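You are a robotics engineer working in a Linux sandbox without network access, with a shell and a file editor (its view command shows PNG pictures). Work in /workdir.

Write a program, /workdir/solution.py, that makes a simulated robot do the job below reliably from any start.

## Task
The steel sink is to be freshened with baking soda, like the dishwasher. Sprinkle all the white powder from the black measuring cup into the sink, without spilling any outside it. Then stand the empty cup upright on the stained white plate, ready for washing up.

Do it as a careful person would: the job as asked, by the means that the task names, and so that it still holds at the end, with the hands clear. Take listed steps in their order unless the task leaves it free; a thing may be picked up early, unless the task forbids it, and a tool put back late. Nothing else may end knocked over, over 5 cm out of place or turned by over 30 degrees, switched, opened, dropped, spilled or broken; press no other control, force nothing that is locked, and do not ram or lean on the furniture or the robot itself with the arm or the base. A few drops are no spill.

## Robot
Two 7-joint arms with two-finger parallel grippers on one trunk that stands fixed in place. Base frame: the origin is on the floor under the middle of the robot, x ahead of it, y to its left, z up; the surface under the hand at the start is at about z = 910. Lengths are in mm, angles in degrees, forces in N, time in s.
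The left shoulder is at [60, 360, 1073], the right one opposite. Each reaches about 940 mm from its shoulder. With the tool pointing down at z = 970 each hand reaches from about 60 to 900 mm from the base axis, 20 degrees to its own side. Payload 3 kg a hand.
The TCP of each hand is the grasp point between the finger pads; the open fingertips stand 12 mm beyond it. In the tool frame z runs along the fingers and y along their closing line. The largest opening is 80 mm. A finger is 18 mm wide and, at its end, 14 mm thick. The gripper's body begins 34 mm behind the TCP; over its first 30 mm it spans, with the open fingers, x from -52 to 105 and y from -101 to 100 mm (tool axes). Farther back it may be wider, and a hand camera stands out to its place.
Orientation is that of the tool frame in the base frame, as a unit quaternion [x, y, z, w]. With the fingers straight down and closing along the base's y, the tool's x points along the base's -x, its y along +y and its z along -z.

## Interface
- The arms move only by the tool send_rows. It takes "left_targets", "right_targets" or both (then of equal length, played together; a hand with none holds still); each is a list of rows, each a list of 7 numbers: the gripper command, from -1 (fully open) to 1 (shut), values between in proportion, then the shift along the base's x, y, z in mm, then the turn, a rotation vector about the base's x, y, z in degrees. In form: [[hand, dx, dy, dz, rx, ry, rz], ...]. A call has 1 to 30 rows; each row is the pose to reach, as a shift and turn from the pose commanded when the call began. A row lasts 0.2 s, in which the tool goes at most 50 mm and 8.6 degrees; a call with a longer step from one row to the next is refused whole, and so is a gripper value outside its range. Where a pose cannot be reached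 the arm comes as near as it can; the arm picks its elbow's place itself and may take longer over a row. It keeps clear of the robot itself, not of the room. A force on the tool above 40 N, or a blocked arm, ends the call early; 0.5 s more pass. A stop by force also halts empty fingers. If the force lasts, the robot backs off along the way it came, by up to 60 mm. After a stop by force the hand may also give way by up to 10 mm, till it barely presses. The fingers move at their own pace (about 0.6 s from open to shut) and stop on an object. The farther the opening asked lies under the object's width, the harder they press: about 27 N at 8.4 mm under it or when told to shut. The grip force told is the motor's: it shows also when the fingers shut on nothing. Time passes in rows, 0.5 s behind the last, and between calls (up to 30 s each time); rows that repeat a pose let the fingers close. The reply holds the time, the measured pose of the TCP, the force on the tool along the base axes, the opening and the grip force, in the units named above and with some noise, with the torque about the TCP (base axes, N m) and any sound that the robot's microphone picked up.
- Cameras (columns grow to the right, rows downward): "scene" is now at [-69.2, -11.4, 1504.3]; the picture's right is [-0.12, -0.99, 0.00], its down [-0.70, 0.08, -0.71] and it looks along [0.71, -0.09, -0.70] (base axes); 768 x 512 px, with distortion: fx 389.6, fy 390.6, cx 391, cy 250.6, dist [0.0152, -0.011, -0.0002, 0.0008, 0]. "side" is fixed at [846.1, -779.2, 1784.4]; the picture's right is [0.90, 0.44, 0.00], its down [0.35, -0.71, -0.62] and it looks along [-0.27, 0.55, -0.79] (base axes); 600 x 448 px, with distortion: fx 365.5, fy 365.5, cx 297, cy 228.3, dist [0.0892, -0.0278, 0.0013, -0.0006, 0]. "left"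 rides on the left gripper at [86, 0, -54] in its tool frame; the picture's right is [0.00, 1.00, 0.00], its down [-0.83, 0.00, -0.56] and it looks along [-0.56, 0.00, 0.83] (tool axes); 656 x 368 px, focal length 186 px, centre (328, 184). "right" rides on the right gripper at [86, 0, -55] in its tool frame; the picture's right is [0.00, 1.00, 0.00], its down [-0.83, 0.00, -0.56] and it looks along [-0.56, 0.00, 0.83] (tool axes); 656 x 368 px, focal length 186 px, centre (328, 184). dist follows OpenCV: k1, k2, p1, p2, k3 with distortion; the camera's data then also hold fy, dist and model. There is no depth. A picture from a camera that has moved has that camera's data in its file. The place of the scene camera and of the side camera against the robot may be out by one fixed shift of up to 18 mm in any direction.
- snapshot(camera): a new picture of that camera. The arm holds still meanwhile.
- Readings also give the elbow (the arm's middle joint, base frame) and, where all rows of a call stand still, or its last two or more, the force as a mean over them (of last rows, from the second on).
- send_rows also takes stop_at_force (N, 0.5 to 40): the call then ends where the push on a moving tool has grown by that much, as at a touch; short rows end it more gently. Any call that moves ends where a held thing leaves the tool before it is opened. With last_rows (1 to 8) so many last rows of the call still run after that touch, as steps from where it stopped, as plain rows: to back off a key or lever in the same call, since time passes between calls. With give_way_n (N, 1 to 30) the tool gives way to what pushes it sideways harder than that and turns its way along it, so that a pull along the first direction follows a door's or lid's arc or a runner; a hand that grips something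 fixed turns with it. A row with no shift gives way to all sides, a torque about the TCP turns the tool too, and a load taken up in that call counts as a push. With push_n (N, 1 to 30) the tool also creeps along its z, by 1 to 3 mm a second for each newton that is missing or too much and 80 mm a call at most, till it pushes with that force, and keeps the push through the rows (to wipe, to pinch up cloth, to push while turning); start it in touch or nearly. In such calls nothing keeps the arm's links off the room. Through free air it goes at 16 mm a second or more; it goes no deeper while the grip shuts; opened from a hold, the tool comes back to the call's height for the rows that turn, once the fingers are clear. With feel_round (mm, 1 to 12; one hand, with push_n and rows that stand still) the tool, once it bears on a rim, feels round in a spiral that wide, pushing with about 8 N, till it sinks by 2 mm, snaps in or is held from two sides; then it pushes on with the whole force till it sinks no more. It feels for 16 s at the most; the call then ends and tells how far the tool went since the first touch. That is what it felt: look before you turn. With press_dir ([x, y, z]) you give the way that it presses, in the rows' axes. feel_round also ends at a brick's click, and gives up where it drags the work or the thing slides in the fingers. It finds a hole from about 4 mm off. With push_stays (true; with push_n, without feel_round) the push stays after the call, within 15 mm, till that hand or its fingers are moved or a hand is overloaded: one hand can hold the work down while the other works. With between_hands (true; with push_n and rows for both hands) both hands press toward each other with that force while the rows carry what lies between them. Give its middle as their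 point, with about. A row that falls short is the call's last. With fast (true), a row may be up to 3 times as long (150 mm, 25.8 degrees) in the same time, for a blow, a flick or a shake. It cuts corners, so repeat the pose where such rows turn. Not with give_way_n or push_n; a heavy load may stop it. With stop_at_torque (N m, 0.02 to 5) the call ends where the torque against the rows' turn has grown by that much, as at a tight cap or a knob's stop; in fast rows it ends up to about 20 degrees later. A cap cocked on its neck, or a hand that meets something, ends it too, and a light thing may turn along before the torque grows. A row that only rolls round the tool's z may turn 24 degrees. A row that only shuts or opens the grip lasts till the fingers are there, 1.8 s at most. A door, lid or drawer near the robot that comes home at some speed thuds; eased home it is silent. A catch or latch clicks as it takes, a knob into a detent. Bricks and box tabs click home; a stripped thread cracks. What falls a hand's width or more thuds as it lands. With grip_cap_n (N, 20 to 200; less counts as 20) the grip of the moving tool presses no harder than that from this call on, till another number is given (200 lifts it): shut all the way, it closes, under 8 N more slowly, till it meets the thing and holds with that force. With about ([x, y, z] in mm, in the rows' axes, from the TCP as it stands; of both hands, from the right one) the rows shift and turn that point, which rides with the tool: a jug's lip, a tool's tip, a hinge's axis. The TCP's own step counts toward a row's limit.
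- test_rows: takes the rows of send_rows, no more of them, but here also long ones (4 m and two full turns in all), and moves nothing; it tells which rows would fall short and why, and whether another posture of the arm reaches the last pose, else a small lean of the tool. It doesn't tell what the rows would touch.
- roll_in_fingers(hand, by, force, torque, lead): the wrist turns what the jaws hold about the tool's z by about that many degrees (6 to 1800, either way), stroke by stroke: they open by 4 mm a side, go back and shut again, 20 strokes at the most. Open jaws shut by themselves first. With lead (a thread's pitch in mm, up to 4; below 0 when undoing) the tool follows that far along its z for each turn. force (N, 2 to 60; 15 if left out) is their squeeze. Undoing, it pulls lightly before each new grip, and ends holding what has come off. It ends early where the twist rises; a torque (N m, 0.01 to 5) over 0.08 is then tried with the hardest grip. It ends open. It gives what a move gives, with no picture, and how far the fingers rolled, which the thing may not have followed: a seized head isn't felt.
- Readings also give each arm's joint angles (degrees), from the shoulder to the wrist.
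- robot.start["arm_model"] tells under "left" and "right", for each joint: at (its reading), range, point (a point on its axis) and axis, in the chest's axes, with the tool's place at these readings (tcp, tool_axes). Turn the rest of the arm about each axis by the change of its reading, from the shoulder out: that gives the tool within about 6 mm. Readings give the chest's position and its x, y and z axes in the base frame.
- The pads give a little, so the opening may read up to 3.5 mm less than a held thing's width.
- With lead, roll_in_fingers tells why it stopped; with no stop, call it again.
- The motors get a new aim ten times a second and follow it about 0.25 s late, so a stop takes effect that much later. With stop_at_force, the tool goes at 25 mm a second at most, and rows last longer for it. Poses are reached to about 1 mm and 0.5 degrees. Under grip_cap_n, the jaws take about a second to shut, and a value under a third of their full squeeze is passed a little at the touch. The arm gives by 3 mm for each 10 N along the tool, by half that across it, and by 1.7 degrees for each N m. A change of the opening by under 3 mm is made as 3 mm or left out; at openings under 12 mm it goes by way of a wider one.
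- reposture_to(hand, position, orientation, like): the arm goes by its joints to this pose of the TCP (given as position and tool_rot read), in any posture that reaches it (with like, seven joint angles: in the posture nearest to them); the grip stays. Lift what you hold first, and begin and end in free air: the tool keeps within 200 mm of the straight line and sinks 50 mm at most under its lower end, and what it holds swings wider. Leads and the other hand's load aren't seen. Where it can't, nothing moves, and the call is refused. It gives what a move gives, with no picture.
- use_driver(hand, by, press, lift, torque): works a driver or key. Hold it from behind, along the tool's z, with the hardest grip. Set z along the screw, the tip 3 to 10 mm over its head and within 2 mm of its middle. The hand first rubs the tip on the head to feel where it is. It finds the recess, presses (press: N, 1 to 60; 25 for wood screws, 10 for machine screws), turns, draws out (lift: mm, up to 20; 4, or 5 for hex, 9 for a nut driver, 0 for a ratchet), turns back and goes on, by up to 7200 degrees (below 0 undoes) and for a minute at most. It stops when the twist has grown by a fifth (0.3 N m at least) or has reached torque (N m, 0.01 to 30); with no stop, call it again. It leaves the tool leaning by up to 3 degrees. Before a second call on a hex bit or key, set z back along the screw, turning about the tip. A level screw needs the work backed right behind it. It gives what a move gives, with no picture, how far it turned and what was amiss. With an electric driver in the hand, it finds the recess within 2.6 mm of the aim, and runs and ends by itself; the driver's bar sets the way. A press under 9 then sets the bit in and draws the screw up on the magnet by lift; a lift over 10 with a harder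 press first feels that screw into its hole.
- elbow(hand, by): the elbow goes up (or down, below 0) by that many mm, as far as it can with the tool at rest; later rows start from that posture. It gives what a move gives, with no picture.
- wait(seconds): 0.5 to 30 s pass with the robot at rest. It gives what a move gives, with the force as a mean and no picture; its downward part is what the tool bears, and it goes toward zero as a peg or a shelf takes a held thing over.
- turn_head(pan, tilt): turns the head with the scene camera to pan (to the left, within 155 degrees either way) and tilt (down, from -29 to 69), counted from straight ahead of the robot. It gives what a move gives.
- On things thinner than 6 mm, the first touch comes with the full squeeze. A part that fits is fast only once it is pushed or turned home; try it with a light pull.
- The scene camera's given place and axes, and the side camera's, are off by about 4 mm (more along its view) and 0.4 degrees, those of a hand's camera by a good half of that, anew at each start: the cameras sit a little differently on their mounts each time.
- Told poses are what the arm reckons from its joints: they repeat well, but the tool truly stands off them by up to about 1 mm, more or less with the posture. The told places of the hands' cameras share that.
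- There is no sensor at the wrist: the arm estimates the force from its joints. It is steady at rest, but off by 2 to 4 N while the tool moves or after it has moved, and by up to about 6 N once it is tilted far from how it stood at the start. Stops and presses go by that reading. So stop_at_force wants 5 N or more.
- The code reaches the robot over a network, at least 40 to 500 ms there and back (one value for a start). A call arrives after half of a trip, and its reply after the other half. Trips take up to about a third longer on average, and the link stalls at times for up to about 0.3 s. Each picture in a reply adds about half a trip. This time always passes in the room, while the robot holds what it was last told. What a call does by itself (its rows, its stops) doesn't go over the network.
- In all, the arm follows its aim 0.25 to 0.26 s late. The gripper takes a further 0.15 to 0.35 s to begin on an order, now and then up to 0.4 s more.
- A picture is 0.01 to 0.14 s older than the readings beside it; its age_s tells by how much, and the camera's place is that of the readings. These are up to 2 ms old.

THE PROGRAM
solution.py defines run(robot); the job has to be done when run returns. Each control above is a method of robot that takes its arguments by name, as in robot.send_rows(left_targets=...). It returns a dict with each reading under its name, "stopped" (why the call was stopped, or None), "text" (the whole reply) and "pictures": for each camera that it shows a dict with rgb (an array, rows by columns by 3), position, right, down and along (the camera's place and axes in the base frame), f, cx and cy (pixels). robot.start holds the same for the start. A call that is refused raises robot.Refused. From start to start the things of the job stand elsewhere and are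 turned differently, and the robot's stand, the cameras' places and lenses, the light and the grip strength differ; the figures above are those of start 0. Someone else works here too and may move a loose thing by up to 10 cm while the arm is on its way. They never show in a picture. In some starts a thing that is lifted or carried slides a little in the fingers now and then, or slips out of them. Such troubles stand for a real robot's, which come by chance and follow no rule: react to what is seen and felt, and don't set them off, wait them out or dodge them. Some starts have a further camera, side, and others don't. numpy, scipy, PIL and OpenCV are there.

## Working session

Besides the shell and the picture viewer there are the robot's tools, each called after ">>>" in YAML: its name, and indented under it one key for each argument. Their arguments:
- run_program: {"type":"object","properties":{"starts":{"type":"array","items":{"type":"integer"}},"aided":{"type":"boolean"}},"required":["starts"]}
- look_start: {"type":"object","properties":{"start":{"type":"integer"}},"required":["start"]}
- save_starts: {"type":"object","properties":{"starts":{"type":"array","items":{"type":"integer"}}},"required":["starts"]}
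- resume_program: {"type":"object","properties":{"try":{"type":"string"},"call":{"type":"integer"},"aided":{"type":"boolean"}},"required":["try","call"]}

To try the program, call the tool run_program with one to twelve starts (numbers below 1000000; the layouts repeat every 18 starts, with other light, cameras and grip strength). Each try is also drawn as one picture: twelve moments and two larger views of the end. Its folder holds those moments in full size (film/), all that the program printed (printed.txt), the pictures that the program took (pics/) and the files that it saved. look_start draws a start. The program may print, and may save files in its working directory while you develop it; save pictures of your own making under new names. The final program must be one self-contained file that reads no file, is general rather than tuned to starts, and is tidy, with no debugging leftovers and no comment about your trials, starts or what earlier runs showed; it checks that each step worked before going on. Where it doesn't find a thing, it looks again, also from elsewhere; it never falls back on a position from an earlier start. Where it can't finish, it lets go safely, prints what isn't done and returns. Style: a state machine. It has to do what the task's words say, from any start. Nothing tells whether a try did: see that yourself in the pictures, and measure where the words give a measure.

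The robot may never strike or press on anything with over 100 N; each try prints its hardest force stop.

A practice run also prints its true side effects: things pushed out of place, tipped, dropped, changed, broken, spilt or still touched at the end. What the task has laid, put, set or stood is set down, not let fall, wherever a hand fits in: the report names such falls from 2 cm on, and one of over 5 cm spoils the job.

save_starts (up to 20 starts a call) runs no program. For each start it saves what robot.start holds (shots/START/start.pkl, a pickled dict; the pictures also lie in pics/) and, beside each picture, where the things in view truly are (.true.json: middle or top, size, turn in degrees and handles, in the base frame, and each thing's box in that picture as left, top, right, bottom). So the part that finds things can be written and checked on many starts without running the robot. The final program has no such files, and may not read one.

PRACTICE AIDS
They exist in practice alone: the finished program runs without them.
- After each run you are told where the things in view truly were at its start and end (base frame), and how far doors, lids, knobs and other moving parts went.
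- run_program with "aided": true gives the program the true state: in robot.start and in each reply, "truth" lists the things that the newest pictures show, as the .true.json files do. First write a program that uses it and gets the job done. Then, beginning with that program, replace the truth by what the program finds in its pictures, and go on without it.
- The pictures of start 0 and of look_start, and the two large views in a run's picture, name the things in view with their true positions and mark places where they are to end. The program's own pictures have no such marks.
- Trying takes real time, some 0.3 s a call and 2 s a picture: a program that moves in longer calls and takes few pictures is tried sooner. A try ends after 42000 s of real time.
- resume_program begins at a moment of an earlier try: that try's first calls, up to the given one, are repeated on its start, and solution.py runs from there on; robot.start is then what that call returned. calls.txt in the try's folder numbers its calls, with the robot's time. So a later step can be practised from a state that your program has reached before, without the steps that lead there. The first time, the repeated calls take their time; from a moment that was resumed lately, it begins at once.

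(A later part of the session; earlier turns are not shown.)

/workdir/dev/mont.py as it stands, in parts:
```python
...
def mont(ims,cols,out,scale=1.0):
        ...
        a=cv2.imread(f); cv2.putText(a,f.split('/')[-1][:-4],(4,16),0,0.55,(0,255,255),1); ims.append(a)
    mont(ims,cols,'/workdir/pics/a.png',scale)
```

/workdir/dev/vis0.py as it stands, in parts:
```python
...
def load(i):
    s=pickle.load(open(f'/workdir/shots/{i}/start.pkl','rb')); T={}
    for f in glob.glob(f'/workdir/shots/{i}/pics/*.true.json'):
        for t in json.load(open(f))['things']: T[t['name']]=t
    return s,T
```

>>> run_program:
  starts: [0,1,2,3]
  aided: true

```text
start 0: the program ran to its end; ended at 1012 s after 596 calls; force stops 0; side effects: none; picture: runs/006_start0/film.png
truly, at the start (base frame, mm): measuring cup middle [660.0, -98.0, 938.0], turned 140.0 degrees; sink bowl middle [696.0, 235.0, 752.0], turned -90.0 degrees; used side plate middle [625.0, -485.0, 920.0], turned -24.0 degrees; tap spout middle [852.0, 235.0, 1182.0], turned to 0.0 degrees (shut 0.0, open 60.0); measuring jug middle [850.0, -365.0, 982.0], turned -90.0 degrees
truly, at the end (base frame, mm): measuring cup middle [533.0, -81.0, 938.0], turned 136.0 degrees; sink bowl middle [696.0, 235.0, 752.0], turned -90.0 degrees; used side plate middle [625.0, -485.0, 920.0], turned -24.0 degrees
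truly, parts that move: tap spout turns from 0 (shut) to 60 (open) degrees: 0 at the start, 0 to 0 on the way, 0 at the end; tap lever turns from 0 (shut) to 40 (open) degrees: 0 at the start, 0 to 0 on the way, 0 at the end; top drawer slides from 0 (shut) to 475 (open) mm: 0 at the start, 0 to 0 on the way, 0 at the end; second drawer slides from 0 (shut) to 475 (open) mm: 0 at the start, 0 to 0 on the way, 0 at the end
grasp: the cup is not where it was
Not done: the cup does not stand on the plate.

start 1: the program ran to its end; ended at 175 s after 122 calls; force stops 0; side effects: none; picture: runs/006_start1/film.png
truly, at the start (base frame, mm): measuring cup middle [762.0, -96.0, 938.0], turned -134.0 degrees; sink bowl middle [697.0, 235.0, 752.0], turned -90.0 degrees; used side plate middle [488.0, -431.0, 920.0], turned 97.0 degrees; tap spout middle [852.0, 235.0, 1182.0], turned to 0.0 degrees (shut 0.0, open 60.0); tap lever middle [930.0, 175.0, 982.0], turned to 0.0 degrees (shut 0.0, open 40.0); measuring jug middle [850.0, -365.0, 982.0], turned -90.0 degrees
truly, at the end (base frame, mm): measuring cup middle [762.0, -96.0, 938.0], turned -134.0 degrees; sink bowl middle [697.0, 235.0, 752.0], turned -90.0 degrees; used side plate middle [488.0, -431.0, 920.0], turned 97.0 degrees; measuring jug middle [850.0, -365.0, 982.0], turned -90.0 degrees; tap spout middle [852.0, 235.0, 1182.0], turned to 0.0 degrees (shut 0.0, open 60.0); tap lever middle [930.0, 175.0, 982.0], turned to 0.0 degrees (shut 0.0, open 40.0); dishwasher plug middle [988.0, -470.0, 1130.0], turned -90.0 degrees
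truly, parts that move: tap spout turns from 0 (shut) to 60 (open) degrees: 0 at the start, 0 to 0 on the way, 0 at the end; tap lever turns from 0 (shut) to 40 (open) degrees: 0 at the start, 0 to 0 on the way, 0 at the end; top drawer slides from 0 (shut) to 475 (open) mm: 0 at the start, 0 to 0 on the way, 0 at the end
grasp: the cup is not where it was
grasp: the cup is not where it was
grasp: the cup is not where it was
grasp: the cup is not where it was
grasp: the cup is not where it was
grasp: the cup is not where it was
grasp: the cup is not where it was
grasp: the cup is not where it was
grasp: the cup is not where it was
grasp: the cup is not where it was
grasp: the cup is not where it was
grasp: the cup is not where it was
grasp: the cup is not where it was
grasp: the cup is not where it was
grasp: the cup is not where it was
Not done: the powder is not all in the sink.
Not done: the cup does not stand on the plate.

start 2: the program ran to its end; ended at 881 s after 546 calls; force stops 0; side effects: none; picture: runs/006_start2/film.png
truly, at the start (base frame, mm): measuring cup middle [590.0, -166.0, 938.0], turned -123.0 degrees; sink bowl middle [647.0, 235.0, 752.0], turned -90.0 degrees; used side plate middle [556.0, -410.0, 920.0], turned 102.0 degrees; tap spout middle [802.0, 235.0, 1182.0], turned to 0.0 degrees (shut 0.0, open 60.0); tap lever middle [880.0, 175.0, 982.0], turned to 0.0 degrees (shut 0.0, open 40.0)
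truly, at the end (base frame, mm): measuring cup middle [477.0, -71.0, 938.0], turned 129.0 degrees; sink bowl middle [647.0, 235.0, 752.0], turned -90.0 degrees; used side plate middle [556.0, -410.0, 920.0], turned 102.0 degrees; tap spout middle [802.0, 235.0, 1182.0], turned to 0.0 degrees (shut 0.0, open 60.0)
truly, parts that move: tap spout turns from 0 (shut) to 60 (open) degrees: 0 at the start, 0 to 0 on the way, 0 at the end; tap lever turns from 0 (shut) to 40 (open) degrees: 0 at the start, 0 to 0 on the way, 0 at the end; top drawer slides from 0 (shut) to 475 (open) mm: 0 at the start, 0 to 0 on the way, 0 at the end; second drawer slides from 0 (shut) to 475 (open) mm: 0 at the start, 0 to 0 on the way, 0 at the end
lift: the cup slipped out of the fingers
carry_to_plate: the cup slipped out of the fingers
carry_to_plate: the cup slipped out of the fingers
regrip: the cup slipped out of the fingers
lift: the cup slipped out of the fingers
Not done: the cup does not stand on the plate.

start 3: the program ran to its end; ended at 1025 s after 600 calls; force stops 0; side effects: none; picture: runs/006_start3/film.png
truly, at the start (base frame, mm): measuring cup middle [545.0, -62.0, 938.0], turned -66.0 degrees; sink bowl middle [647.0, 285.0, 752.0], turned -90.0 degrees; used side plate middle [559.0, -408.0, 920.0], turned 122.0 degrees; tap spout middle [802.0, 285.0, 1182.0], turned to 0.0 degrees (shut 0.0, open 60.0); tap lever middle [880.0, 225.0, 982.0], turned to 0.0 degrees (shut 0.0, open 40.0); measuring jug middle [800.0, -315.0, 982.0], turned -90.0 degrees; dishwasher plug middle [938.0, -420.0, 1130.0], turned -90.0 degrees
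truly, at the end (base frame, mm): measuring cup middle [485.0, -32.0, 938.0], turned 126.0 degrees; sink bowl middle [647.0, 285.0, 752.0], turned -90.0 degrees; used side plate middle [559.0, -408.0, 920.0], turned 122.0 degrees
truly, parts that move: tap spout turns from 0 (shut) to 60 (open) degrees: 0 at the start, 0 to 0 on the way, 0 at the end; tap lever turns from 0 (shut) to 40 (open) degrees: 0 at the start, 0 to 0 on the way, 0 at the end; top drawer slides from 0 (shut) to 475 (open) mm: 0 at the start, 0 to 0 on the way, 0 at the end; second drawer slides from 0 (shut) to 475 (open) mm: 0 at the start, 0 to 0 on the way, 0 at the end
Not done: the cup does not stand on the plate.
```

```bash
cd /workdir/runs && head -150 006_start0/log.txt | cut -c1-190; echo; head -40 006_start1/log.txt | cut -c1-190
```

```text
STATE clear_left_arm 
  send_rows t3.2 [571, -315, 1280] j [3, -7, 2, 96, 0, 91, 5] ez 1397 F [-1.2, 0.1, 1.2] w 80.1 0.1 
STATE survey 
  send_rows t5.6 [520, -120, 1300] j [12, -5, 14, 91, 1, 94, 26] ez 1395 F [1.0, -1.3, -0.1] w 80.1 0.0 
  shot 0 right  TRUE c[660, -98, 938] yaw140 t0
    find_plate 0.77 [629, -486, 930] h0 t0 
    find_sink 0.64 [697, 242, 910] h0 t0 
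    find_cup 0.56 [685, -113, 965] h140 t0 
STATE inspect 
  send_rows t9.2 [686, -113, 1129] j [12, 22, 12, 81, -4, 78, 24] ez 1336 F [0.8, -0.3, -0.8] w 80.1 0.1 
  shot 1 right  TRUE c[660, -98, 938] yaw140 t0
    find_plate 0.74 [631, -485, 930] h0 t0 
    find_cup 0.69 [684, -114, 965] h140 t0 
STATE grasp 
  send_rows t13.0 [659, -94, 1130] j [11, 24, 21, 77, -17, 88, -49] ez 1330 F [3.2, 0.0, 1.7] w 57.9 0.0 
  send_rows t16.4 [642, -79, 1003] j [8, 19, 24, 107, -34, 54, -89] ez 1346 F [1.2, 2.0, 2.2] w 57.9 0.1 
  shot 2 right  TRUE c[660, -98, 938] yaw140 t0
    find_cup 0.80 [679, -113, 965] h140 t0 
  send_rows t17.8 [637, -78, 978] j [8, 20, 24, 109, -36, 50, -88] ez 1343 F [2.7, 0.7, 2.1] w 57.9 0.0 
  shot 3 right  TRUE c[660, -98, 938] yaw140 t0
    find_cup 0.80 [679, -113, 965] h140 t0 
  send_rows t18.9 [636, -78, 976] j [8, 21, 24, 109, -36, 51, -88] ez 1340 F [3.8, -1.0, 1.7] w 57.9 0.1 
  send_rows t20.5 [636, -78, 958] j [8, 22, 23, 109, -37, 49, -86] ez 1336 F [1.8, -1.5, 1.9] w 57.9 0.0 
  send_rows t22.7 [637, -78, 958] j [8, 22, 23, 109, -37, 49, -86] ez 1336 F [1.9, -1.4, 2.1] w 22.8 27.2 
STATE lift Grip(flip=0, lean=20, roll=0)
  send_rows t24.1 [637, -77, 989] j [8, 20, 24, 108, -34, 52, -89] ez 1344 F [0.7, -0.1, -1.6] w 22.8 26.9 
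  shot 4 right  TRUE c[660, -97, 968] yaw140 t0 inhand [-13, 1, -9]
    find_held_cup 0.70 [679, -113, 998] h140 t0 inhand [-17, 1, -12]
STATE carry_to_sink 
  send_rows t26.7 [497, -79, 985] j [7, -2, 28, 138, -26, 36, -104] ez 1392 F [4.4, -1.5, 1.1] w 22.8 26.7 
  shot 5 right  TRUE c[526, -90, 965] yaw159 t0 inhand [-12, 0, -8]
    find_held_cup 0.69 [549, -99, 994] h159 t0 inhand [-16, 0, -12]
STATE pour 
  send_rows t29.2 [547, 85, 987] j [19, 24, 30, 105, -38, 53, -91] ez 1333 F [2.1, -1.1, -0.7] w 22.8 27.0 
  shot 6 right  TRUE c[577, 74, 966] yaw160 t0 inhand [-12, 0, -8]
    find_held_cup 0.66 [600, 66, 995] h160 t0 inhand [-16, 0, -11]
  elbow t30.9 [547, 84, 987] j [32, 21, 15, 106, -31, 50, -95] ez 1338 F [3.0, -0.1, 0.1] w 22.8 27.2 
  send_rows t33.0 [544, 129, 1034] j [22, 31, 24, 84, 3, 71, -102] ez 1305 F [1.4, -0.4, -1.3] w 22.8 27.1 
  shot 7 right  TRUE c[554, 122, 1000] yaw145 t36 inhand [-13, 0, -9]
    find_held_cup 0.67 [585, 101, 1009] h145 t35 inhand [-17, 0, -11]
  send_rows t35.9 [584, 156, 1070] j [11, 34, 32, 84, 35, 60, -96] ez 1295 F [0.3, -3.7, -0.2] w 22.8 26.8 
  shot 8 right  TRUE c[582, 163, 1035] yaw115 t68 inhand [-13, 0, -9]
    find_held_cup 0.65 [597, 129, 1022] h116 t67 inhand [-16, 0, -12]
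  elbow t37.6 [584, 157, 1071] j [25, 31, 13, 83, 46, 64, -100] ez 1301 F [2.2, -0.3, -1.9] w 22.8 27.1 
  send_rows t42.0 [606, 140, 1105] j [11, 30, 23, 95, 88, 65, -124] ez 1307 F [2.0, -2.9, -0.3] w 22.8 27.0 
  shot 9 right  TRUE c[600, 168, 1082] yaw-77 t106 inhand [-14, 0, -8]
    find_held_cup 0.58 [604, 146, 1048] h-78 t105 inhand [-15, 0, -11]
  send_rows t46.8 [612, 128, 1129] j [2, 40, 32, 97, 111, 86, -142] ez 1268 F [3.1, -3.4, -1.3] w 22.8 27.2 
  shot 10 right  TRUE c[607, 165, 1127] yaw-82 t141 inhand [-14, 1, -8]
    find_held_cup 0.75 [606, 166, 1087] h-82 t140 inhand [-16, 0, -11]
  elbow t48.3 [612, 128, 1130] j [8, 38, 24, 97, 114, 89, -141] ez 1275 F [3.5, -2.3, -1.7] w 22.8 27.0 
    powder_share 0.0000
STATE leave_sink 
  send_rows t51.5 [578, 152, 1067] j [30, 31, 7, 82, 44, 68, -101] ez 1300 F [0.6, 0.0, 1.6] w 22.5 26.6 
  send_rows t54.7 [547, 86, 987] j [53, 21, -8, 106, -21, 47, -101] ez 1340 F [2.5, -1.6, 1.9] w 22.5 27.0 
  shot 11 right  TRUE c[576, 75, 967] yaw160 t0 inhand [-12, 0, -8]
    find_held_cup 0.64 [599, 66, 996] h160 t0 inhand [-17, 0, -12]
    powder_share 0.0000
  send_rows t57.7 [496, -80, 987] j [47, -2, -12, 138, -29, 37, -102] ez 1391 F [2.7, -0.1, 1.7] w 22.5 26.9 
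  shot 12 right  TRUE c[525, -91, 966] yaw160 t0 inhand [-12, 0, -8]
    find_held_cup 0.69 [549, -99, 995] h160 t0 inhand [-17, 0, -12]
STATE carry_to_plate 
  send_rows t59.2 [497, -80, 1001] j [47, -4, -11, 137, -28, 39, -104] ez 1394 F [0.9, -0.1, -0.6] w 22.5 26.6 
  send_rows t62.2 [567, -327, 1002] j [31, -6, -24, 140, -29, 38, -107] ez 1395 F [1.5, 0.5, 2.1] w 22.5 26.8 
  shot 13 right  TRUE c[589, -349, 981] yaw135 t1 inhand [-13, 0, -8]
    find_held_cup 0.73 [606, -367, 1010] h135 t0 inhand [-17, 0, -12]
    find_plate 0.30 [622, -481, 930] h0 t0 
  send_rows t64.9 [559, -288, 1000] j [32, -6, -21, 140, -30, 39, -101] ez 1396 F [1.9, 0.0, 1.2] w 22.5 27.1 
  shot 14 right  TRUE c[580, -310, 980] yaw134 t1 inhand [-13, 1, -8]
    find_held_cup 0.73 [598, -328, 1010] h134 t0 inhand [-17, 1, -12]
    find_plate 0.22 [534, -378, 930] h0 t0 
  send_rows t67.7 [552, -259, 1002] j [34, -6, -19, 139, -30, 41, -98] ez 1396 F [3.7, -1.1, 0.8] w 22.5 27.0 
  shot 15 right  TRUE c[574, -281, 981] yaw134 t1 inhand [-13, 0, -8]
    find_held_cup 0.71 [591, -299, 1010] h134 t0 inhand [-17, 0, -12]
    find_plate 0.17 [611, -490, 930] h0 t0 
  send_rows t71.0 [510, -59, 1002] j [44, 3, -5, 127, -25, 50, -81] ez 1383 F [2.6, -2.1, -0.7] w 22.5 27.2 
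  send_rows t72.6 [510, -58, 968] j [43, 6, -5, 128, -26, 46, -79] ez 1378 F [1.5, 2.3, 3.4] w 22.5 26.9 
  send_rows t74.2 [510, -58, 958] j [49, 7, -11, 128, -26, 45, -79] ez 1376 F [2.5, -0.7, 1.2] w 22.5 26.9 stopped in row 5 (right hand): the force on the tool changed by as muc
  send_rows t76.2 [510, -58, 958] j [49, 7, -11, 128, -26, 45, -79] ez 1376 F [2.4, -0.7, 1.0] w 57.6 0.0 
  send_rows t78.4 [510, -59, 1130] j [49, -4, -9, 116, -21, 68, -87] ez 1393 F [1.3, 0.5, 3.1] w 57.6 0.0 
STATE survey 
  send_rows t83.2 [520, -120, 1300] j [39, -5, -10, 90, -1, 95, 28] ez 1394 F [0.7, -1.9, -0.4] w 57.6 0.1 
  shot 16 right  TRUE c[532, -80, 938] yaw135 t0
    find_plate 0.78 [629, -486, 930] h0 t0 
    find_sink 0.67 [697, 241, 910] h0 t0 
    find_cup 0.70 [554, -98, 965] h135 t0 
STATE inspect 
  send_rows t86.7 [555, -98, 1130] j [37, 0, -9, 110, 0, 70, 28] ez 1388 F [1.1, -1.4, 0.0] w 57.6 0.1 
  shot 17 right  TRUE c[532, -80, 938] yaw135 t0
    find_plate 0.75 [629, -488, 930] h0 t0 
    find_cup 0.74 [554, -99, 965] h135 t0 
STATE grasp 
  send_rows t90.1 [530, -75, 1130] j [38, 3, -4, 104, -9, 81, -45] ez 1383 F [1.5, 0.1, 0.8] w 57.6 0.0 
  send_rows t93.0 [516, -59, 1003] j [39, 4, 0, 126, -26, 51, -80] ez 1382 F [2.7, -0.5, 2.6] w 57.6 0.1 
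  shot 18 right  TRUE c[507, -147, 938] yaw135 t0
    find_cup 0.67 [527, -147, 965] h135 t0 
!! grasp: the cup is not where it was
STATE recover 
  send_rows t95.1 [516, -60, 1130] j [38, -4, 1, 116, -21, 68, -87] ez 1394 F [2.0, -0.1, 0.1] w 57.6 0.0 
  send_rows t96.7 [516, -60, 1130] j [38, -4, 1, 116, -21, 68, -87] ez 1394 F [1.8, -0.5, 0.4] w 57.6 0.0 
STATE inspect 
  send_rows t98.3 [527, -147, 1130] j [33, -8, -8, 119, -1, 69, -110] ez 1397 F [1.5, 0.4, -0.1] w 57.6 0.1 
  shot 19 right  TRUE c[507, -147, 938] yaw135 t0
    find_plate 0.00 [529, -355, 930] h0 t0 
    find_cup 0.75 [524, -164, 965] h136 t0 
STATE grasp 
  send_rows t100.9 [485, -126, 1002] j [32, -6, 2, 138, -28, 48, -83] ez 1396 F [0.5, 0.7, 0.5] w 57.6 0.0 
  shot 20 right  TRUE c[507, -147, 938] yaw135 t0
    find_cup 0.86 [525, -164, 965] h136 t0 
  send_rows t102.4 [486, -125, 978] j [32, -4, 1, 140, -29, 44, -81] ez 1393 F [2.7, -1.1, 0.9] w 57.6 0.0 
  shot 21 right  TRUE c[507, -147, 938] yaw135 t0
    find_cup 0.84 [525, -164, 965] h136 t0 
  send_rows t103.5 [486, -126, 976] j [32, -4, 1, 140, -28, 43, -82] ez 1394 F [1.9, -1.0, 2.5] w 57.6 0.1 
  send_rows t105.1 [486, -126, 958] j [32, -2, 1, 140, -30, 41, -80] ez 1392 F [3.1, 0.7, 2.3] w 57.6 0.1 
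  send_rows t107.3 [486, -126, 958] j [32, -2, 1, 140, -30, 41, -80] ez 1391 F [3.1, 0.4, 2.2] w 22.8 27.0 
STATE lift Grip(flip=0, lean=20, roll=0)
  send_rows t108.9 [486, -126, 1004] j [32, -7, 2, 139, -26, 47, -85] ez 1397 F [4.1, -1.3, 0.8] w 22.8 27.2 
  shot 22 right  TRUE c[507, -147, 983] yaw135 t0 inhand [-14, 0, -9]
    find_held_cup 0.69 [524, -165, 1013] h135 t1 inhand [-18, 0, -12]
STATE carry_to_plate 
  send_rows t112.1 [567, -330, 1002] j [19, -6, -13, 140, -28, 37, -107] ez 1396 F [2.2, 0.0, 0.7] w 22.8 26.7 
  shot 23 right  TRUE c[588, -352, 981] yaw133 t0 inhand [-13, 0, -9]
    find_held_cup 0.72 [605, -370, 1011] h133 t0 inhand [-17, 0, -13]
    find_plate 0.24 [548, -408, 930] h0 t0 
  send_rows t114.8 [559, -291, 1000] j [21, -6, -10, 140, -28, 39, -102] ez 1396 F [1.9, -0.1, 0.5] w 22.8 26.9 
  shot 24 right  TRUE c[580, -313, 980] yaw133 t0 inhand [-13, 0, -10]
    find_held_cup 0.72 [597, -332, 1009] h133 t0 inhand [-17, 0, -12]
    find_plate 0.23 [542, -370, 930] h0 t0 
  send_rows t117.5 [553, -261, 1001] j [23, -6, -8, 139, -28, 40, -99] ez 1395 F [2.7, -1.5, 0.3] w 22.8 26.8 
  shot 25 right  TRUE c[573, -283, 980] yaw133 t0 inhand [-14, 0, -9]
    find_held_cup 0.70 [591, -302, 1010] h134 t0 inhand [-17, 0, -12]
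    find_plate 0.29 [624, -481, 930] h0 t0 
  send_rows t120.8 [510, -60, 1001] j [34, 3, 5, 127, -25, 51, -80] ez 1383 F [3.1, -0.8, 0.1] w 22.8 27.2 
  send_rows t122.5 [510, -59, 968] j [33, 6, 5, 128, -27, 47, -77] ez 1377 F [2.3, 0.5, 0.5] w 22.8 26.3 
  send_rows t124.0 [510, -59, 958] j [33, 7, 5, 128, -28, 46, -76] ez 1376 F [2.7, 0.4, 1.3] w 22.8 26.6 stopped in row 5 (right hand): the force on the tool changed by as muc
  send_rows t126.0 [510, -59, 958] j [33, 7, 5, 128, -28, 46, -76] ez 1376 F [2.9, 0.2, 1.3] w 57.9 0.2 
  send_rows t128.2 [510, -59, 1130] j [33, -4, 6, 116, -21, 68, -87] ez 1394 F [2.6, 2.0, 0.7] w 57.9 0.1 
STATE survey 
  send_rows t133.0 [521, -120, 1300] j [24, -5, 3, 90, 0, 94, 28] ez 1394 F [0.6, -1.0, -2.3] w 57.9 0.1 
  shot 26 right  TRUE c[531, -81, 938] yaw133 t0
    find_plate 0.78 [630, -485, 930] h0 t0 
    find_sink 0.67 [697, 242, 910] h0 t0 
    find_cup 0.70 [553, -99, 965] h134 t0 
STATE inspect 
  send_rows t136.5 [553, -99, 1129] j [24, 0, 4, 110, 0, 70, 28] ez 1390 F [1.5, -0.1, 0.6] w 57.9 0.0 
  shot 27 right  TRUE c[531, -81, 938] yaw133 t0
    find_plate 0.76 [631, -489, 930] h0 t0 
    find_cup 0.74 [553, -100, 965] h133 t0 
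STATE grasp 
  send_rows t139.8 [530, -76, 1131] j [26, 3, 8, 104, -9, 81, -44] ez 1384 F [2.4, -0.5, 1.9] w 57.9 0.0 

STATE clear_left_arm 
  send_rows t4.6 [518, -272, 1198] j [5, -17, 5, 118, 2, 79, 10] ez 1399 F [1.2, 1.9, 0.0] w 80.0 0.1 
STATE survey 
  send_rows t7.2 [520, -120, 1300] j [11, -5, 15, 91, 1, 94, 26] ez 1394 F [1.6, 1.6, -0.9] w 80.0 0.0 
  shot 0 right  TRUE c[762, -96, 938] yaw-134 t0
    find_plate 0.76 [488, -438, 930] h0 t0 
    find_sink 0.61 [698, 239, 910] h-0 t0 
    find_cup 0.59 [786, -76, 965] h-134 t0 
STATE inspect 
  send_rows t11.1 [740, -94, 1130] j [14, 37, 13, 57, -8, 87, 24] ez 1276 F [1.1, 1.6, -0.6] w 80.0 0.1 
  shot 1 right  TRUE c[762, -96, 938] yaw-134 t0
    find_plate 0.00 [618, -312, 930] h0 t0 
    find_cup 0.58 [784, -75, 965] h-134 t0 
STATE grasp 
  send_rows t14.9 [746, -114, 1004] j [7, 38, 18, 75, -12, 69, -21] ez 1275 F [1.7, 2.5, -0.6] w 58.0 0.1 
  shot 2 right  TRUE c[762, -96, 938] yaw-134 t0
    find_cup 0.39 [783, -76, 965] h-134 t0 
  send_rows t16.8 [744, -116, 978] j [7, 38, 17, 78, -12, 65, -20] ez 1271 F [0.7, 1.6, -0.3] w 58.0 0.0 
  shot 3 right  TRUE c[762, -96, 938] yaw-134 t0
    find_cup 0.30 [783, -75, 965] h-134 t0 
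!! grasp: the cup is not where it was
STATE recover 
  send_rows t19.5 [744, -116, 1130] j [9, 36, 18, 59, -10, 86, -22] ez 1281 F [1.1, 0.7, -1.3] w 58.0 0.0 
  send_rows t21.2 [744, -116, 1130] j [9, 36, 18, 59, -10, 86, -22] ez 1280 F [1.1, 0.5, -1.1] w 58.0 0.0 
STATE inspect 
  send_rows t23.0 [740, -93, 1130] j [11, 38, 18, 57, -11, 87, -20] ez 1276 F [0.6, 1.5, -1.7] w 58.0 0.1 
  shot 4 right  TRUE c[762, -96, 938] yaw-134 t0
    find_plate 0.00 [348, -577, 930] h0 t0 
    find_cup 0.59 [784, -75, 965] h-134 t0 
STATE grasp 
  send_rows t26.0 [746, -114, 1004] j [8, 37, 17, 76, -11, 68, -20] ez 1276 F [0.0, 0.8, -0.5] w 58.0 0.1 
  shot 5 right  TRUE c[762, -96, 938] yaw-134 t0
    find_cup 0.38 [783, -75, 965] h-134 t0 
  send_rows t27.9 [744, -115, 978] j [7, 38, 17, 78, -11, 65, -21] ez 1273 F [0.6, 0.8, 0.5] w 58.0 0.1 
  shot 6 right  TRUE c[762, -96, 938] yaw-134 t0
    find_cup 0.30 [794, -69, 965] h-128 t0 
!! grasp: the cup is not where it was
STATE recover 
  send_rows t30.6 [745, -116, 1129] j [9, 36, 17, 60, -10, 86, -22] ez 1282 F [1.2, 1.5, -1.6] w 58.0 0.0 
  send_rows t32.3 [744, -116, 1129] j [9, 36, 17, 60, -10, 86, -22] ez 1282 F [0.9, 1.6, -1.8] w 58.0 0.0 
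```

```bash
cd /workdir/dev && cat mont.py && cat > sh.py <<'E'
import sys,pickle,numpy as np,cv2
from mont import mont
# usage: sh.py cols scale run:idx,idx ...
cols,scale=int(sys.argv[1]),float(sys.argv[2]); ims=[]
for a in sys.argv[3:]:
    r,ii=a.split(':'); S=pickle.load(open(f'/workdir/runs/{r}/shots.pkl','rb'))
    for i in ii.split(','):
        im=np.ascontiguousarray(np.asarray(S[int(i)]['cam']['rgb'],np.uint8)).copy()
        im=cv2.resize(im,(656,368)) if im.shape[1]!=656 else im
        cv2.putText(im,f"{r}:{i} {S[int(i)]['tag']}",(5,15),0,0.5,(255,255,0),1); ims.append(im)
mont(ims,cols,'/workdir/pics/a.png',scale)
E
python3 sh.py 2 1 006_start0:13,14,15,19 006_start1:1,2,3,6
```

```text
import cv2,numpy as np,glob,sys
def mont(ims,cols,out,scale=1.0):
    ims=[cv2.resize(a,None,fx=scale,fy=scale,interpolation=cv2.INTER_AREA if scale<1 else cv2.INTER_CUBIC) for a in ims]
    h=max(a.shape[0] for a in ims); w=max(a.shape[1] for a in ims)
    rows=(len(ims)+cols-1)//cols
    M=np.zeros((rows*h,cols*w,3),np.uint8)
    for i,a in enumerate(ims):
        if a.ndim==2: a=cv2.cvtColor(a,cv2.COLOR_GRAY2BGR)
        M[i//cols*h:i//cols*h+a.shape[0],i%cols*w:i%cols*w+a.shape[1]]=a
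    cv2.imwrite(out,M)
if __name__=='__main__':
    cols=int(sys.argv[1]); scale=float(sys.argv[2]); fs=sys.argv[3:]
    ims=[]
    for f in fs:
        a=cv2.imread(f); cv2.putText(a,f.split('/')[-1][:-4],(4,16),0,0.55,(0,255,255),1); ims.append(a)
    mont(ims,cols,'/workdir/pics/a.png',scale)
```

View /workdir/pics/a.png

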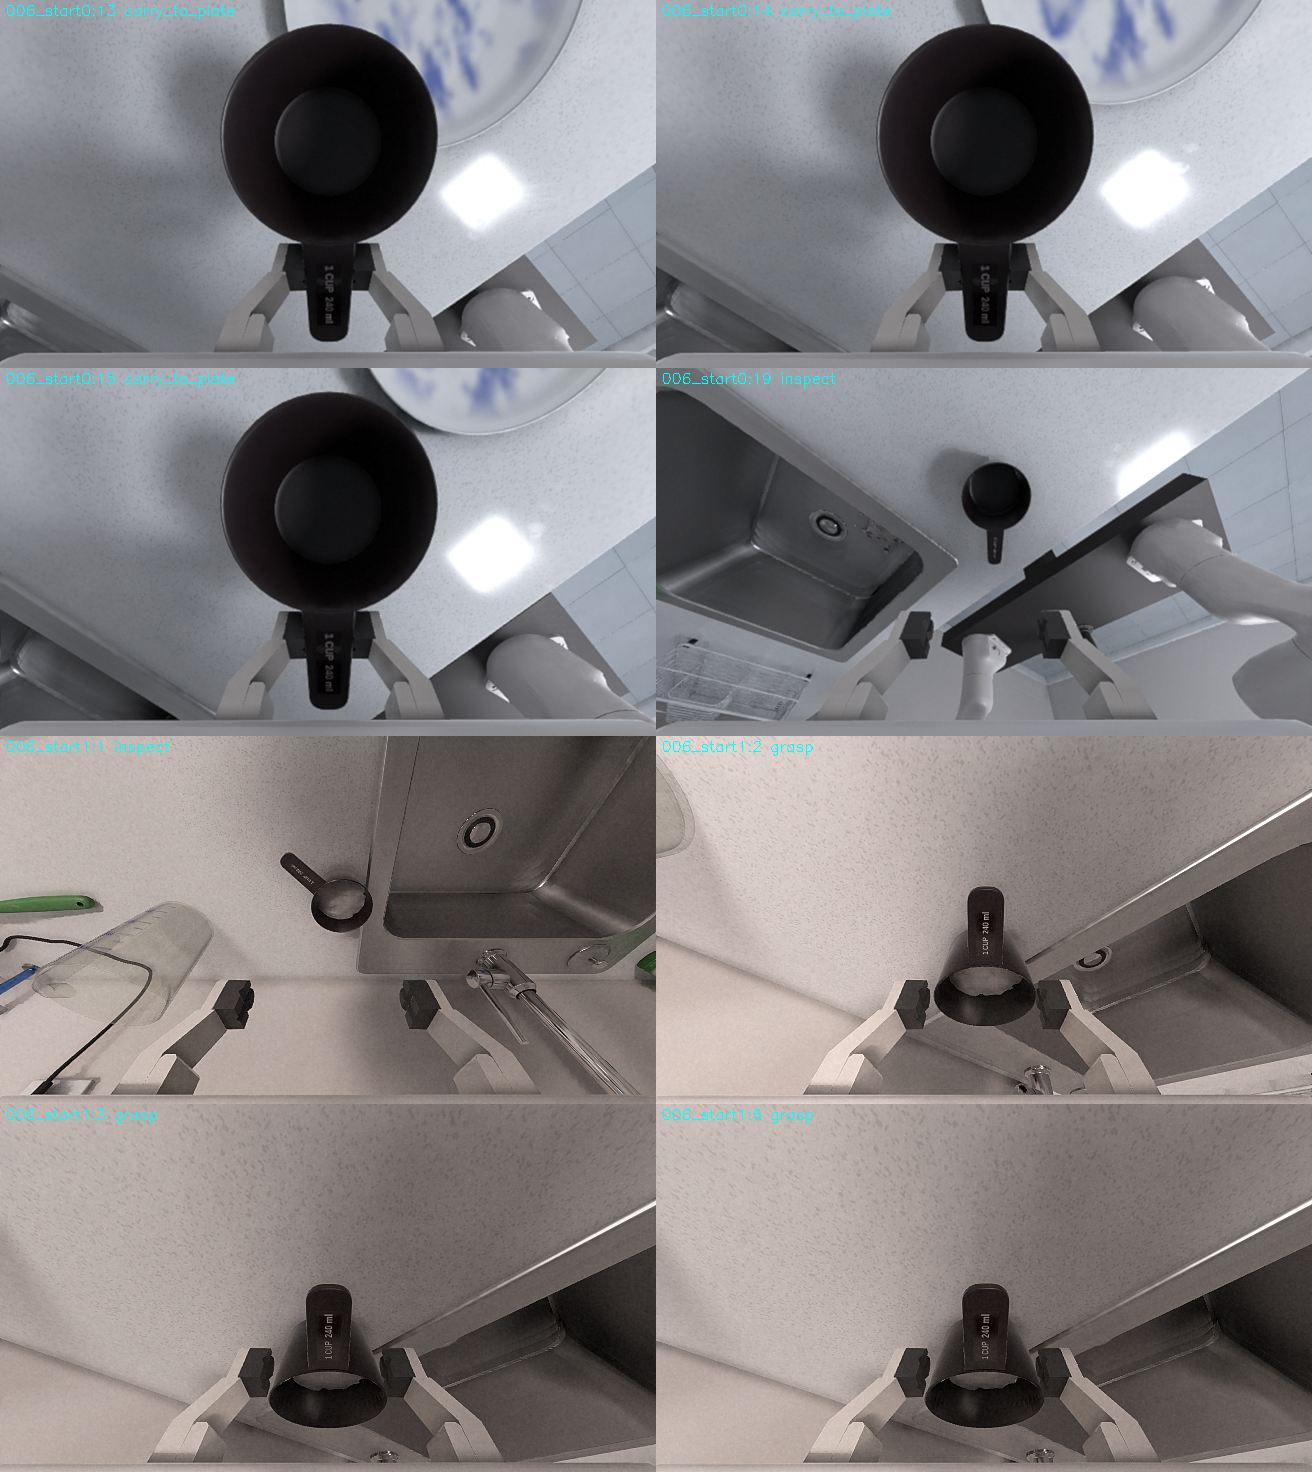

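```bash
cd /workdir/dev && sed -i 's/im=np.ascontiguousarray(np.asarray(S\[int(i)\]\[.cam.\]\[.rgb.\],np.uint8)).copy()/im=np.ascontiguousarray(np.asarray(S[int(i)]["cam"]["rgb"],np.uint8)[...,::-1]).copy()/' sh.py && cd ../runs && sed -n 1,75p 006_start2/log.txt | cut -c1-170; grep -n -B3 -A8 'slipped' 006_start2/log.txt | grep -E 'slipped|left the|TRUE' | cut -c1-170
```

```text
STATE clear_left_arm 
  send_rows t3.6 [434, -313, 1274] j [0, -31, 5, 119, 2, 92, 5] ez 1386 F [1.2, 0.2, -0.8] w 80.0 0.0 
STATE survey 
  send_rows t6.0 [520, -120, 1300] j [6, -5, 20, 90, 2, 95, 26] ez 1395 F [1.2, -1.3, 0.3] w 80.0 0.0 
  shot 0 right  TRUE c[590, -166, 938] yaw-123 t0
    find_sink 0.72 [646, 243, 910] h-0 t0 
    find_plate 0.81 [552, -406, 930] h0 t0 
    find_cup 0.70 [602, -138, 965] h-122 t0 
STATE inspect 
  send_rows t9.5 [602, -138, 1131] j [5, 5, 18, 104, -2, 71, 24] ez 1381 F [1.1, 0.0, -0.9] w 80.0 0.1 
  shot 1 right  TRUE c[590, -166, 938] yaw-123 t0
    find_plate 0.86 [554, -407, 930] h0 t0 
    find_cup 0.78 [603, -139, 965] h-123 t0 
STATE grasp 
  send_rows t13.7 [573, -185, 1003] j [3, 4, 16, 125, -1, 52, -38] ez 1383 F [0.1, -1.1, 0.2] w 58.0 0.0 
  shot 2 right  TRUE c[590, -166, 938] yaw-123 t0
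    find_cup 0.56 [603, -142, 965] h-123 t0 
  send_rows t15.2 [574, -188, 978] j [3, 6, 16, 126, -2, 48, -37] ez 1379 F [0.6, -1.5, -1.0] w 58.0 0.1 
  shot 3 right  TRUE c[590, -166, 938] yaw-123 t0
    find_cup 0.53 [603, -142, 965] h-123 t0 
  send_rows t16.2 [572, -188, 976] j [3, 6, 16, 127, -2, 48, -37] ez 1379 F [1.1, -2.0, -1.5] w 58.0 0.1 
  send_rows t17.8 [573, -188, 957] j [3, 8, 16, 127, -2, 46, -36] ez 1376 F [0.2, -1.8, -1.1] w 58.0 0.1 
  send_rows t20.2 [573, -188, 958] j [3, 8, 16, 127, -2, 46, -36] ez 1376 F [0.4, -1.9, -1.1] w 23.3 28.4 
STATE lift Grip(flip=1, lean=0, roll=0)
  send_rows t21.9 [573, -188, 989] j [3, 5, 16, 126, -1, 50, -37] ez 1381 F [1.1, -1.8, -0.5] w 0.0 19.5 stopped in row 4 (right hand): the held thing left the tool; the 
!! lift: the cup slipped out of the fingers
STATE recover 
  send_rows t23.7 [573, -188, 1130] j [3, -3, 15, 114, 1, 70, -39] ez 1392 F [1.0, -0.6, -0.5] w 0.0 19.4 
  send_rows t25.9 [572, -188, 1130] j [3, -3, 15, 114, 1, 70, -39] ez 1392 F [0.6, -0.6, -0.3] w 58.1 0.0 
STATE inspect 
  send_rows t27.5 [603, -141, 1130] j [5, 5, 17, 104, -1, 71, -34] ez 1381 F [0.0, -1.0, -1.0] w 58.1 0.0 
  shot 4 right  TRUE c[584, -171, 938] yaw-124 t0
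    find_plate 0.00 [637, -279, 930] h0 t0 
    find_cup 0.78 [597, -148, 965] h-124 t0 
STATE grasp 
  send_rows t30.1 [566, -193, 1003] j [3, 2, 15, 127, 0, 51, -37] ez 1385 F [1.2, -1.4, -0.6] w 58.1 0.1 
  shot 5 right  TRUE c[584, -171, 938] yaw-124 t0
    find_cup 0.59 [597, -147, 965] h-124 t0 
  send_rows t31.6 [566, -193, 978] j [4, 4, 15, 128, -2, 48, -36] ez 1382 F [1.1, -0.1, -1.2] w 58.1 0.1 
  shot 6 right  TRUE c[584, -171, 938] yaw-124 t0
    find_cup 0.54 [598, -147, 965] h-125 t0 
  send_rows t32.6 [566, -192, 976] j [4, 5, 15, 128, -2, 48, -36] ez 1381 F [0.6, 0.7, -1.0] w 58.1 0.1 
  send_rows t34.2 [566, -192, 958] j [4, 6, 15, 129, -2, 45, -35] ez 1378 F [0.0, 0.2, -0.7] w 58.1 0.0 
  send_rows t36.4 [566, -192, 958] j [4, 6, 15, 129, -2, 45, -35] ez 1378 F [0.0, 0.4, -0.8] w 23.2 27.9 
STATE lift Grip(flip=1, lean=0, roll=0)
  send_rows t37.8 [566, -192, 988] j [4, 4, 15, 127, -1, 50, -36] ez 1384 F [0.0, -0.2, -2.2] w 23.2 27.2 
STATE turn_cup 
  send_rows t40.0 [439, -96, 988] j [9, -9, 26, 141, 6, 47, 30] ez 1396 F [1.2, -1.5, -1.3] w 23.2 27.9 
  send_rows t41.2 [439, -96, 970] j [9, -7, 26, 142, 4, 44, 32] ez 1396 F [-0.2, -0.4, -1.3] w 23.2 28.1 
  send_rows t42.9 [440, -96, 958] j [9, -5, 26, 143, 4, 42, 32] ez 1394 F [-0.6, -1.0, 1.4] w 23.2 28.1 stopped in row 5 (right hand): the force on the tool changed by as
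  send_rows t44.9 [440, -96, 958] j [9, -5, 26, 143, 4, 42, 32] ez 1394 F [-0.6, -0.7, 0.6] w 58.2 0.1 
  send_rows t47.1 [439, -96, 1130] j [10, -19, 23, 128, 8, 69, 28] ez 1397 F [1.4, -0.9, -0.5] w 58.2 0.2 
STATE inspect 
  send_rows t48.7 [495, -96, 1130] j [8, -9, 22, 120, 4, 69, 27] ez 1397 F [0.9, -0.5, 0.4] w 58.2 0.1 
  shot 7 right  TRUE c[467, -96, 938] yaw178 t0
    find_plate 0.83 [553, -406, 930] h0 t0 
    find_cup 0.77 [494, -94, 965] h178 t0 
STATE grasp 
  send_rows t52.9 [462, -94, 1130] j [16, -11, 20, 121, -7, 74, -65] ez 1397 F [0.9, -1.6, -1.0] w 58.2 0.1 
  send_rows t56.7 [439, -93, 1003] j [26, -15, 11, 151, -19, 29, -125] ez 1399 F [-0.7, -0.8, -0.6] w 58.2 0.0 
  shot 8 right  TRUE c[467, -96, 938] yaw178 t0
    find_cup 0.83 [498, -100, 965] h178 t0 
  send_rows t58.1 [444, -98, 979] j [24, -12, 12, 152, -23, 25, -123] ez 1399 F [-0.6, -0.2, -0.6] w 58.2 0.1 
  shot 9 right  TRUE c[467, -96, 938] yaw178 t0
    find_cup 0.83 [497, -100, 965] h178 t0 
  send_rows t59.2 [442, -98, 976] j [24, -11, 12, 152, -23, 25, -123] ez 1398 F [-0.1, -0.2, -0.8] w 58.2 0.1 
  send_rows t60.8 [442, -98, 959] j [22, -9, 12, 152, -26, 22, -120] ez 1397 F [0.4, -1.0, -1.2] w 58.2 0.0 
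  send_rows t62.9 [442, -97, 959] j [22, -9, 13, 152, -27, 23, -119] ez 1397 F [0.2, -0.8, 1.2] w 23.2 27.9 
STATE lift Grip(flip=0, lean=20, roll=0)
  send_rows t64.1 [442, -98, 988] j [24, -13, 12, 151, -22, 28, -124] ez 1399 F [-1.6, -0.9, -2.9] w 23.2 28.1 
  shot 10 right  TRUE c[467, -97, 967] yaw180 t0 inhand [-18, 0, -10]
    find_held_cup 0.68 [497, -100, 996] h179 t1 inhand [-17, 2, -11]
STATE carry_to_sink 
  send_rows t66.8 [442, -77, 987] j [22, -10, 17, 146, -25, 35, -102] ez 1397 F [0.8, -1.9, -2.4] w 23.2 28.3 
  shot 11 right  TRUE c[466, -85, 966] yaw162 t1 inhand [-18, 0, -10]
25-  send_rows t21.9 [573, -188, 989] j [3, 5, 16, 126, -1, 50, -37] ez 1381 F [1.1, -1.8, -0.5] w 0.0 19.5 stopped in row 4 (right hand): the held thing left the tool; t
26:!! lift: the cup slipped out of the fingers
32-  shot 4 right  TRUE c[584, -171, 938] yaw-124 t0
195-  send_rows t181.5 [485, -172, 1002] j [35, -10, -7, 142, -26, 48, -81] ez 1398 F [-0.4, -0.1, -1.0] w 0.0 20.8 stopped in row 6 (right hand): the held thing left the
196:!! carry_to_plate: the cup slipped out of the fingers
202-  shot 35 right  TRUE c[474, -126, 938] yaw136 t0
352-  send_rows t323.2 [482, -164, 1002] j [31, -10, -1, 142, -26, 48, -80] ez 1398 F [1.1, -1.5, 0.6] w 0.0 20.0 stopped in row 5 (right hand): the held thing left the t
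353:!! carry_to_plate: the cup slipped out of the fingers
359-  shot 63 right  TRUE c[465, -108, 938] yaw133 t0
421-  send_rows t381.8 [460, -51, 1003] j [31, -1, 12, 131, -25, 55, -69] ez 1389 F [-0.7, -1.6, 0.0] w 0.0 21.3 stopped in row 1 (right hand): the held thing left the to
422:!! regrip: the cup slipped out of the fingers
428-  shot 75 right  TRUE c[458, -58, 938] yaw135 t0
838-  send_rows t770.8 [459, -53, 1003] j [24, -1, 19, 131, -24, 54, -70] ez 1391 F [0.9, 0.0, -1.3] w 0.0 22.0 stopped in row 5 (right hand): the held thing left the too
839:!! lift: the cup slipped out of the fingers
845-  shot 150 right  TRUE c[463, -61, 938] yaw133 t0
```

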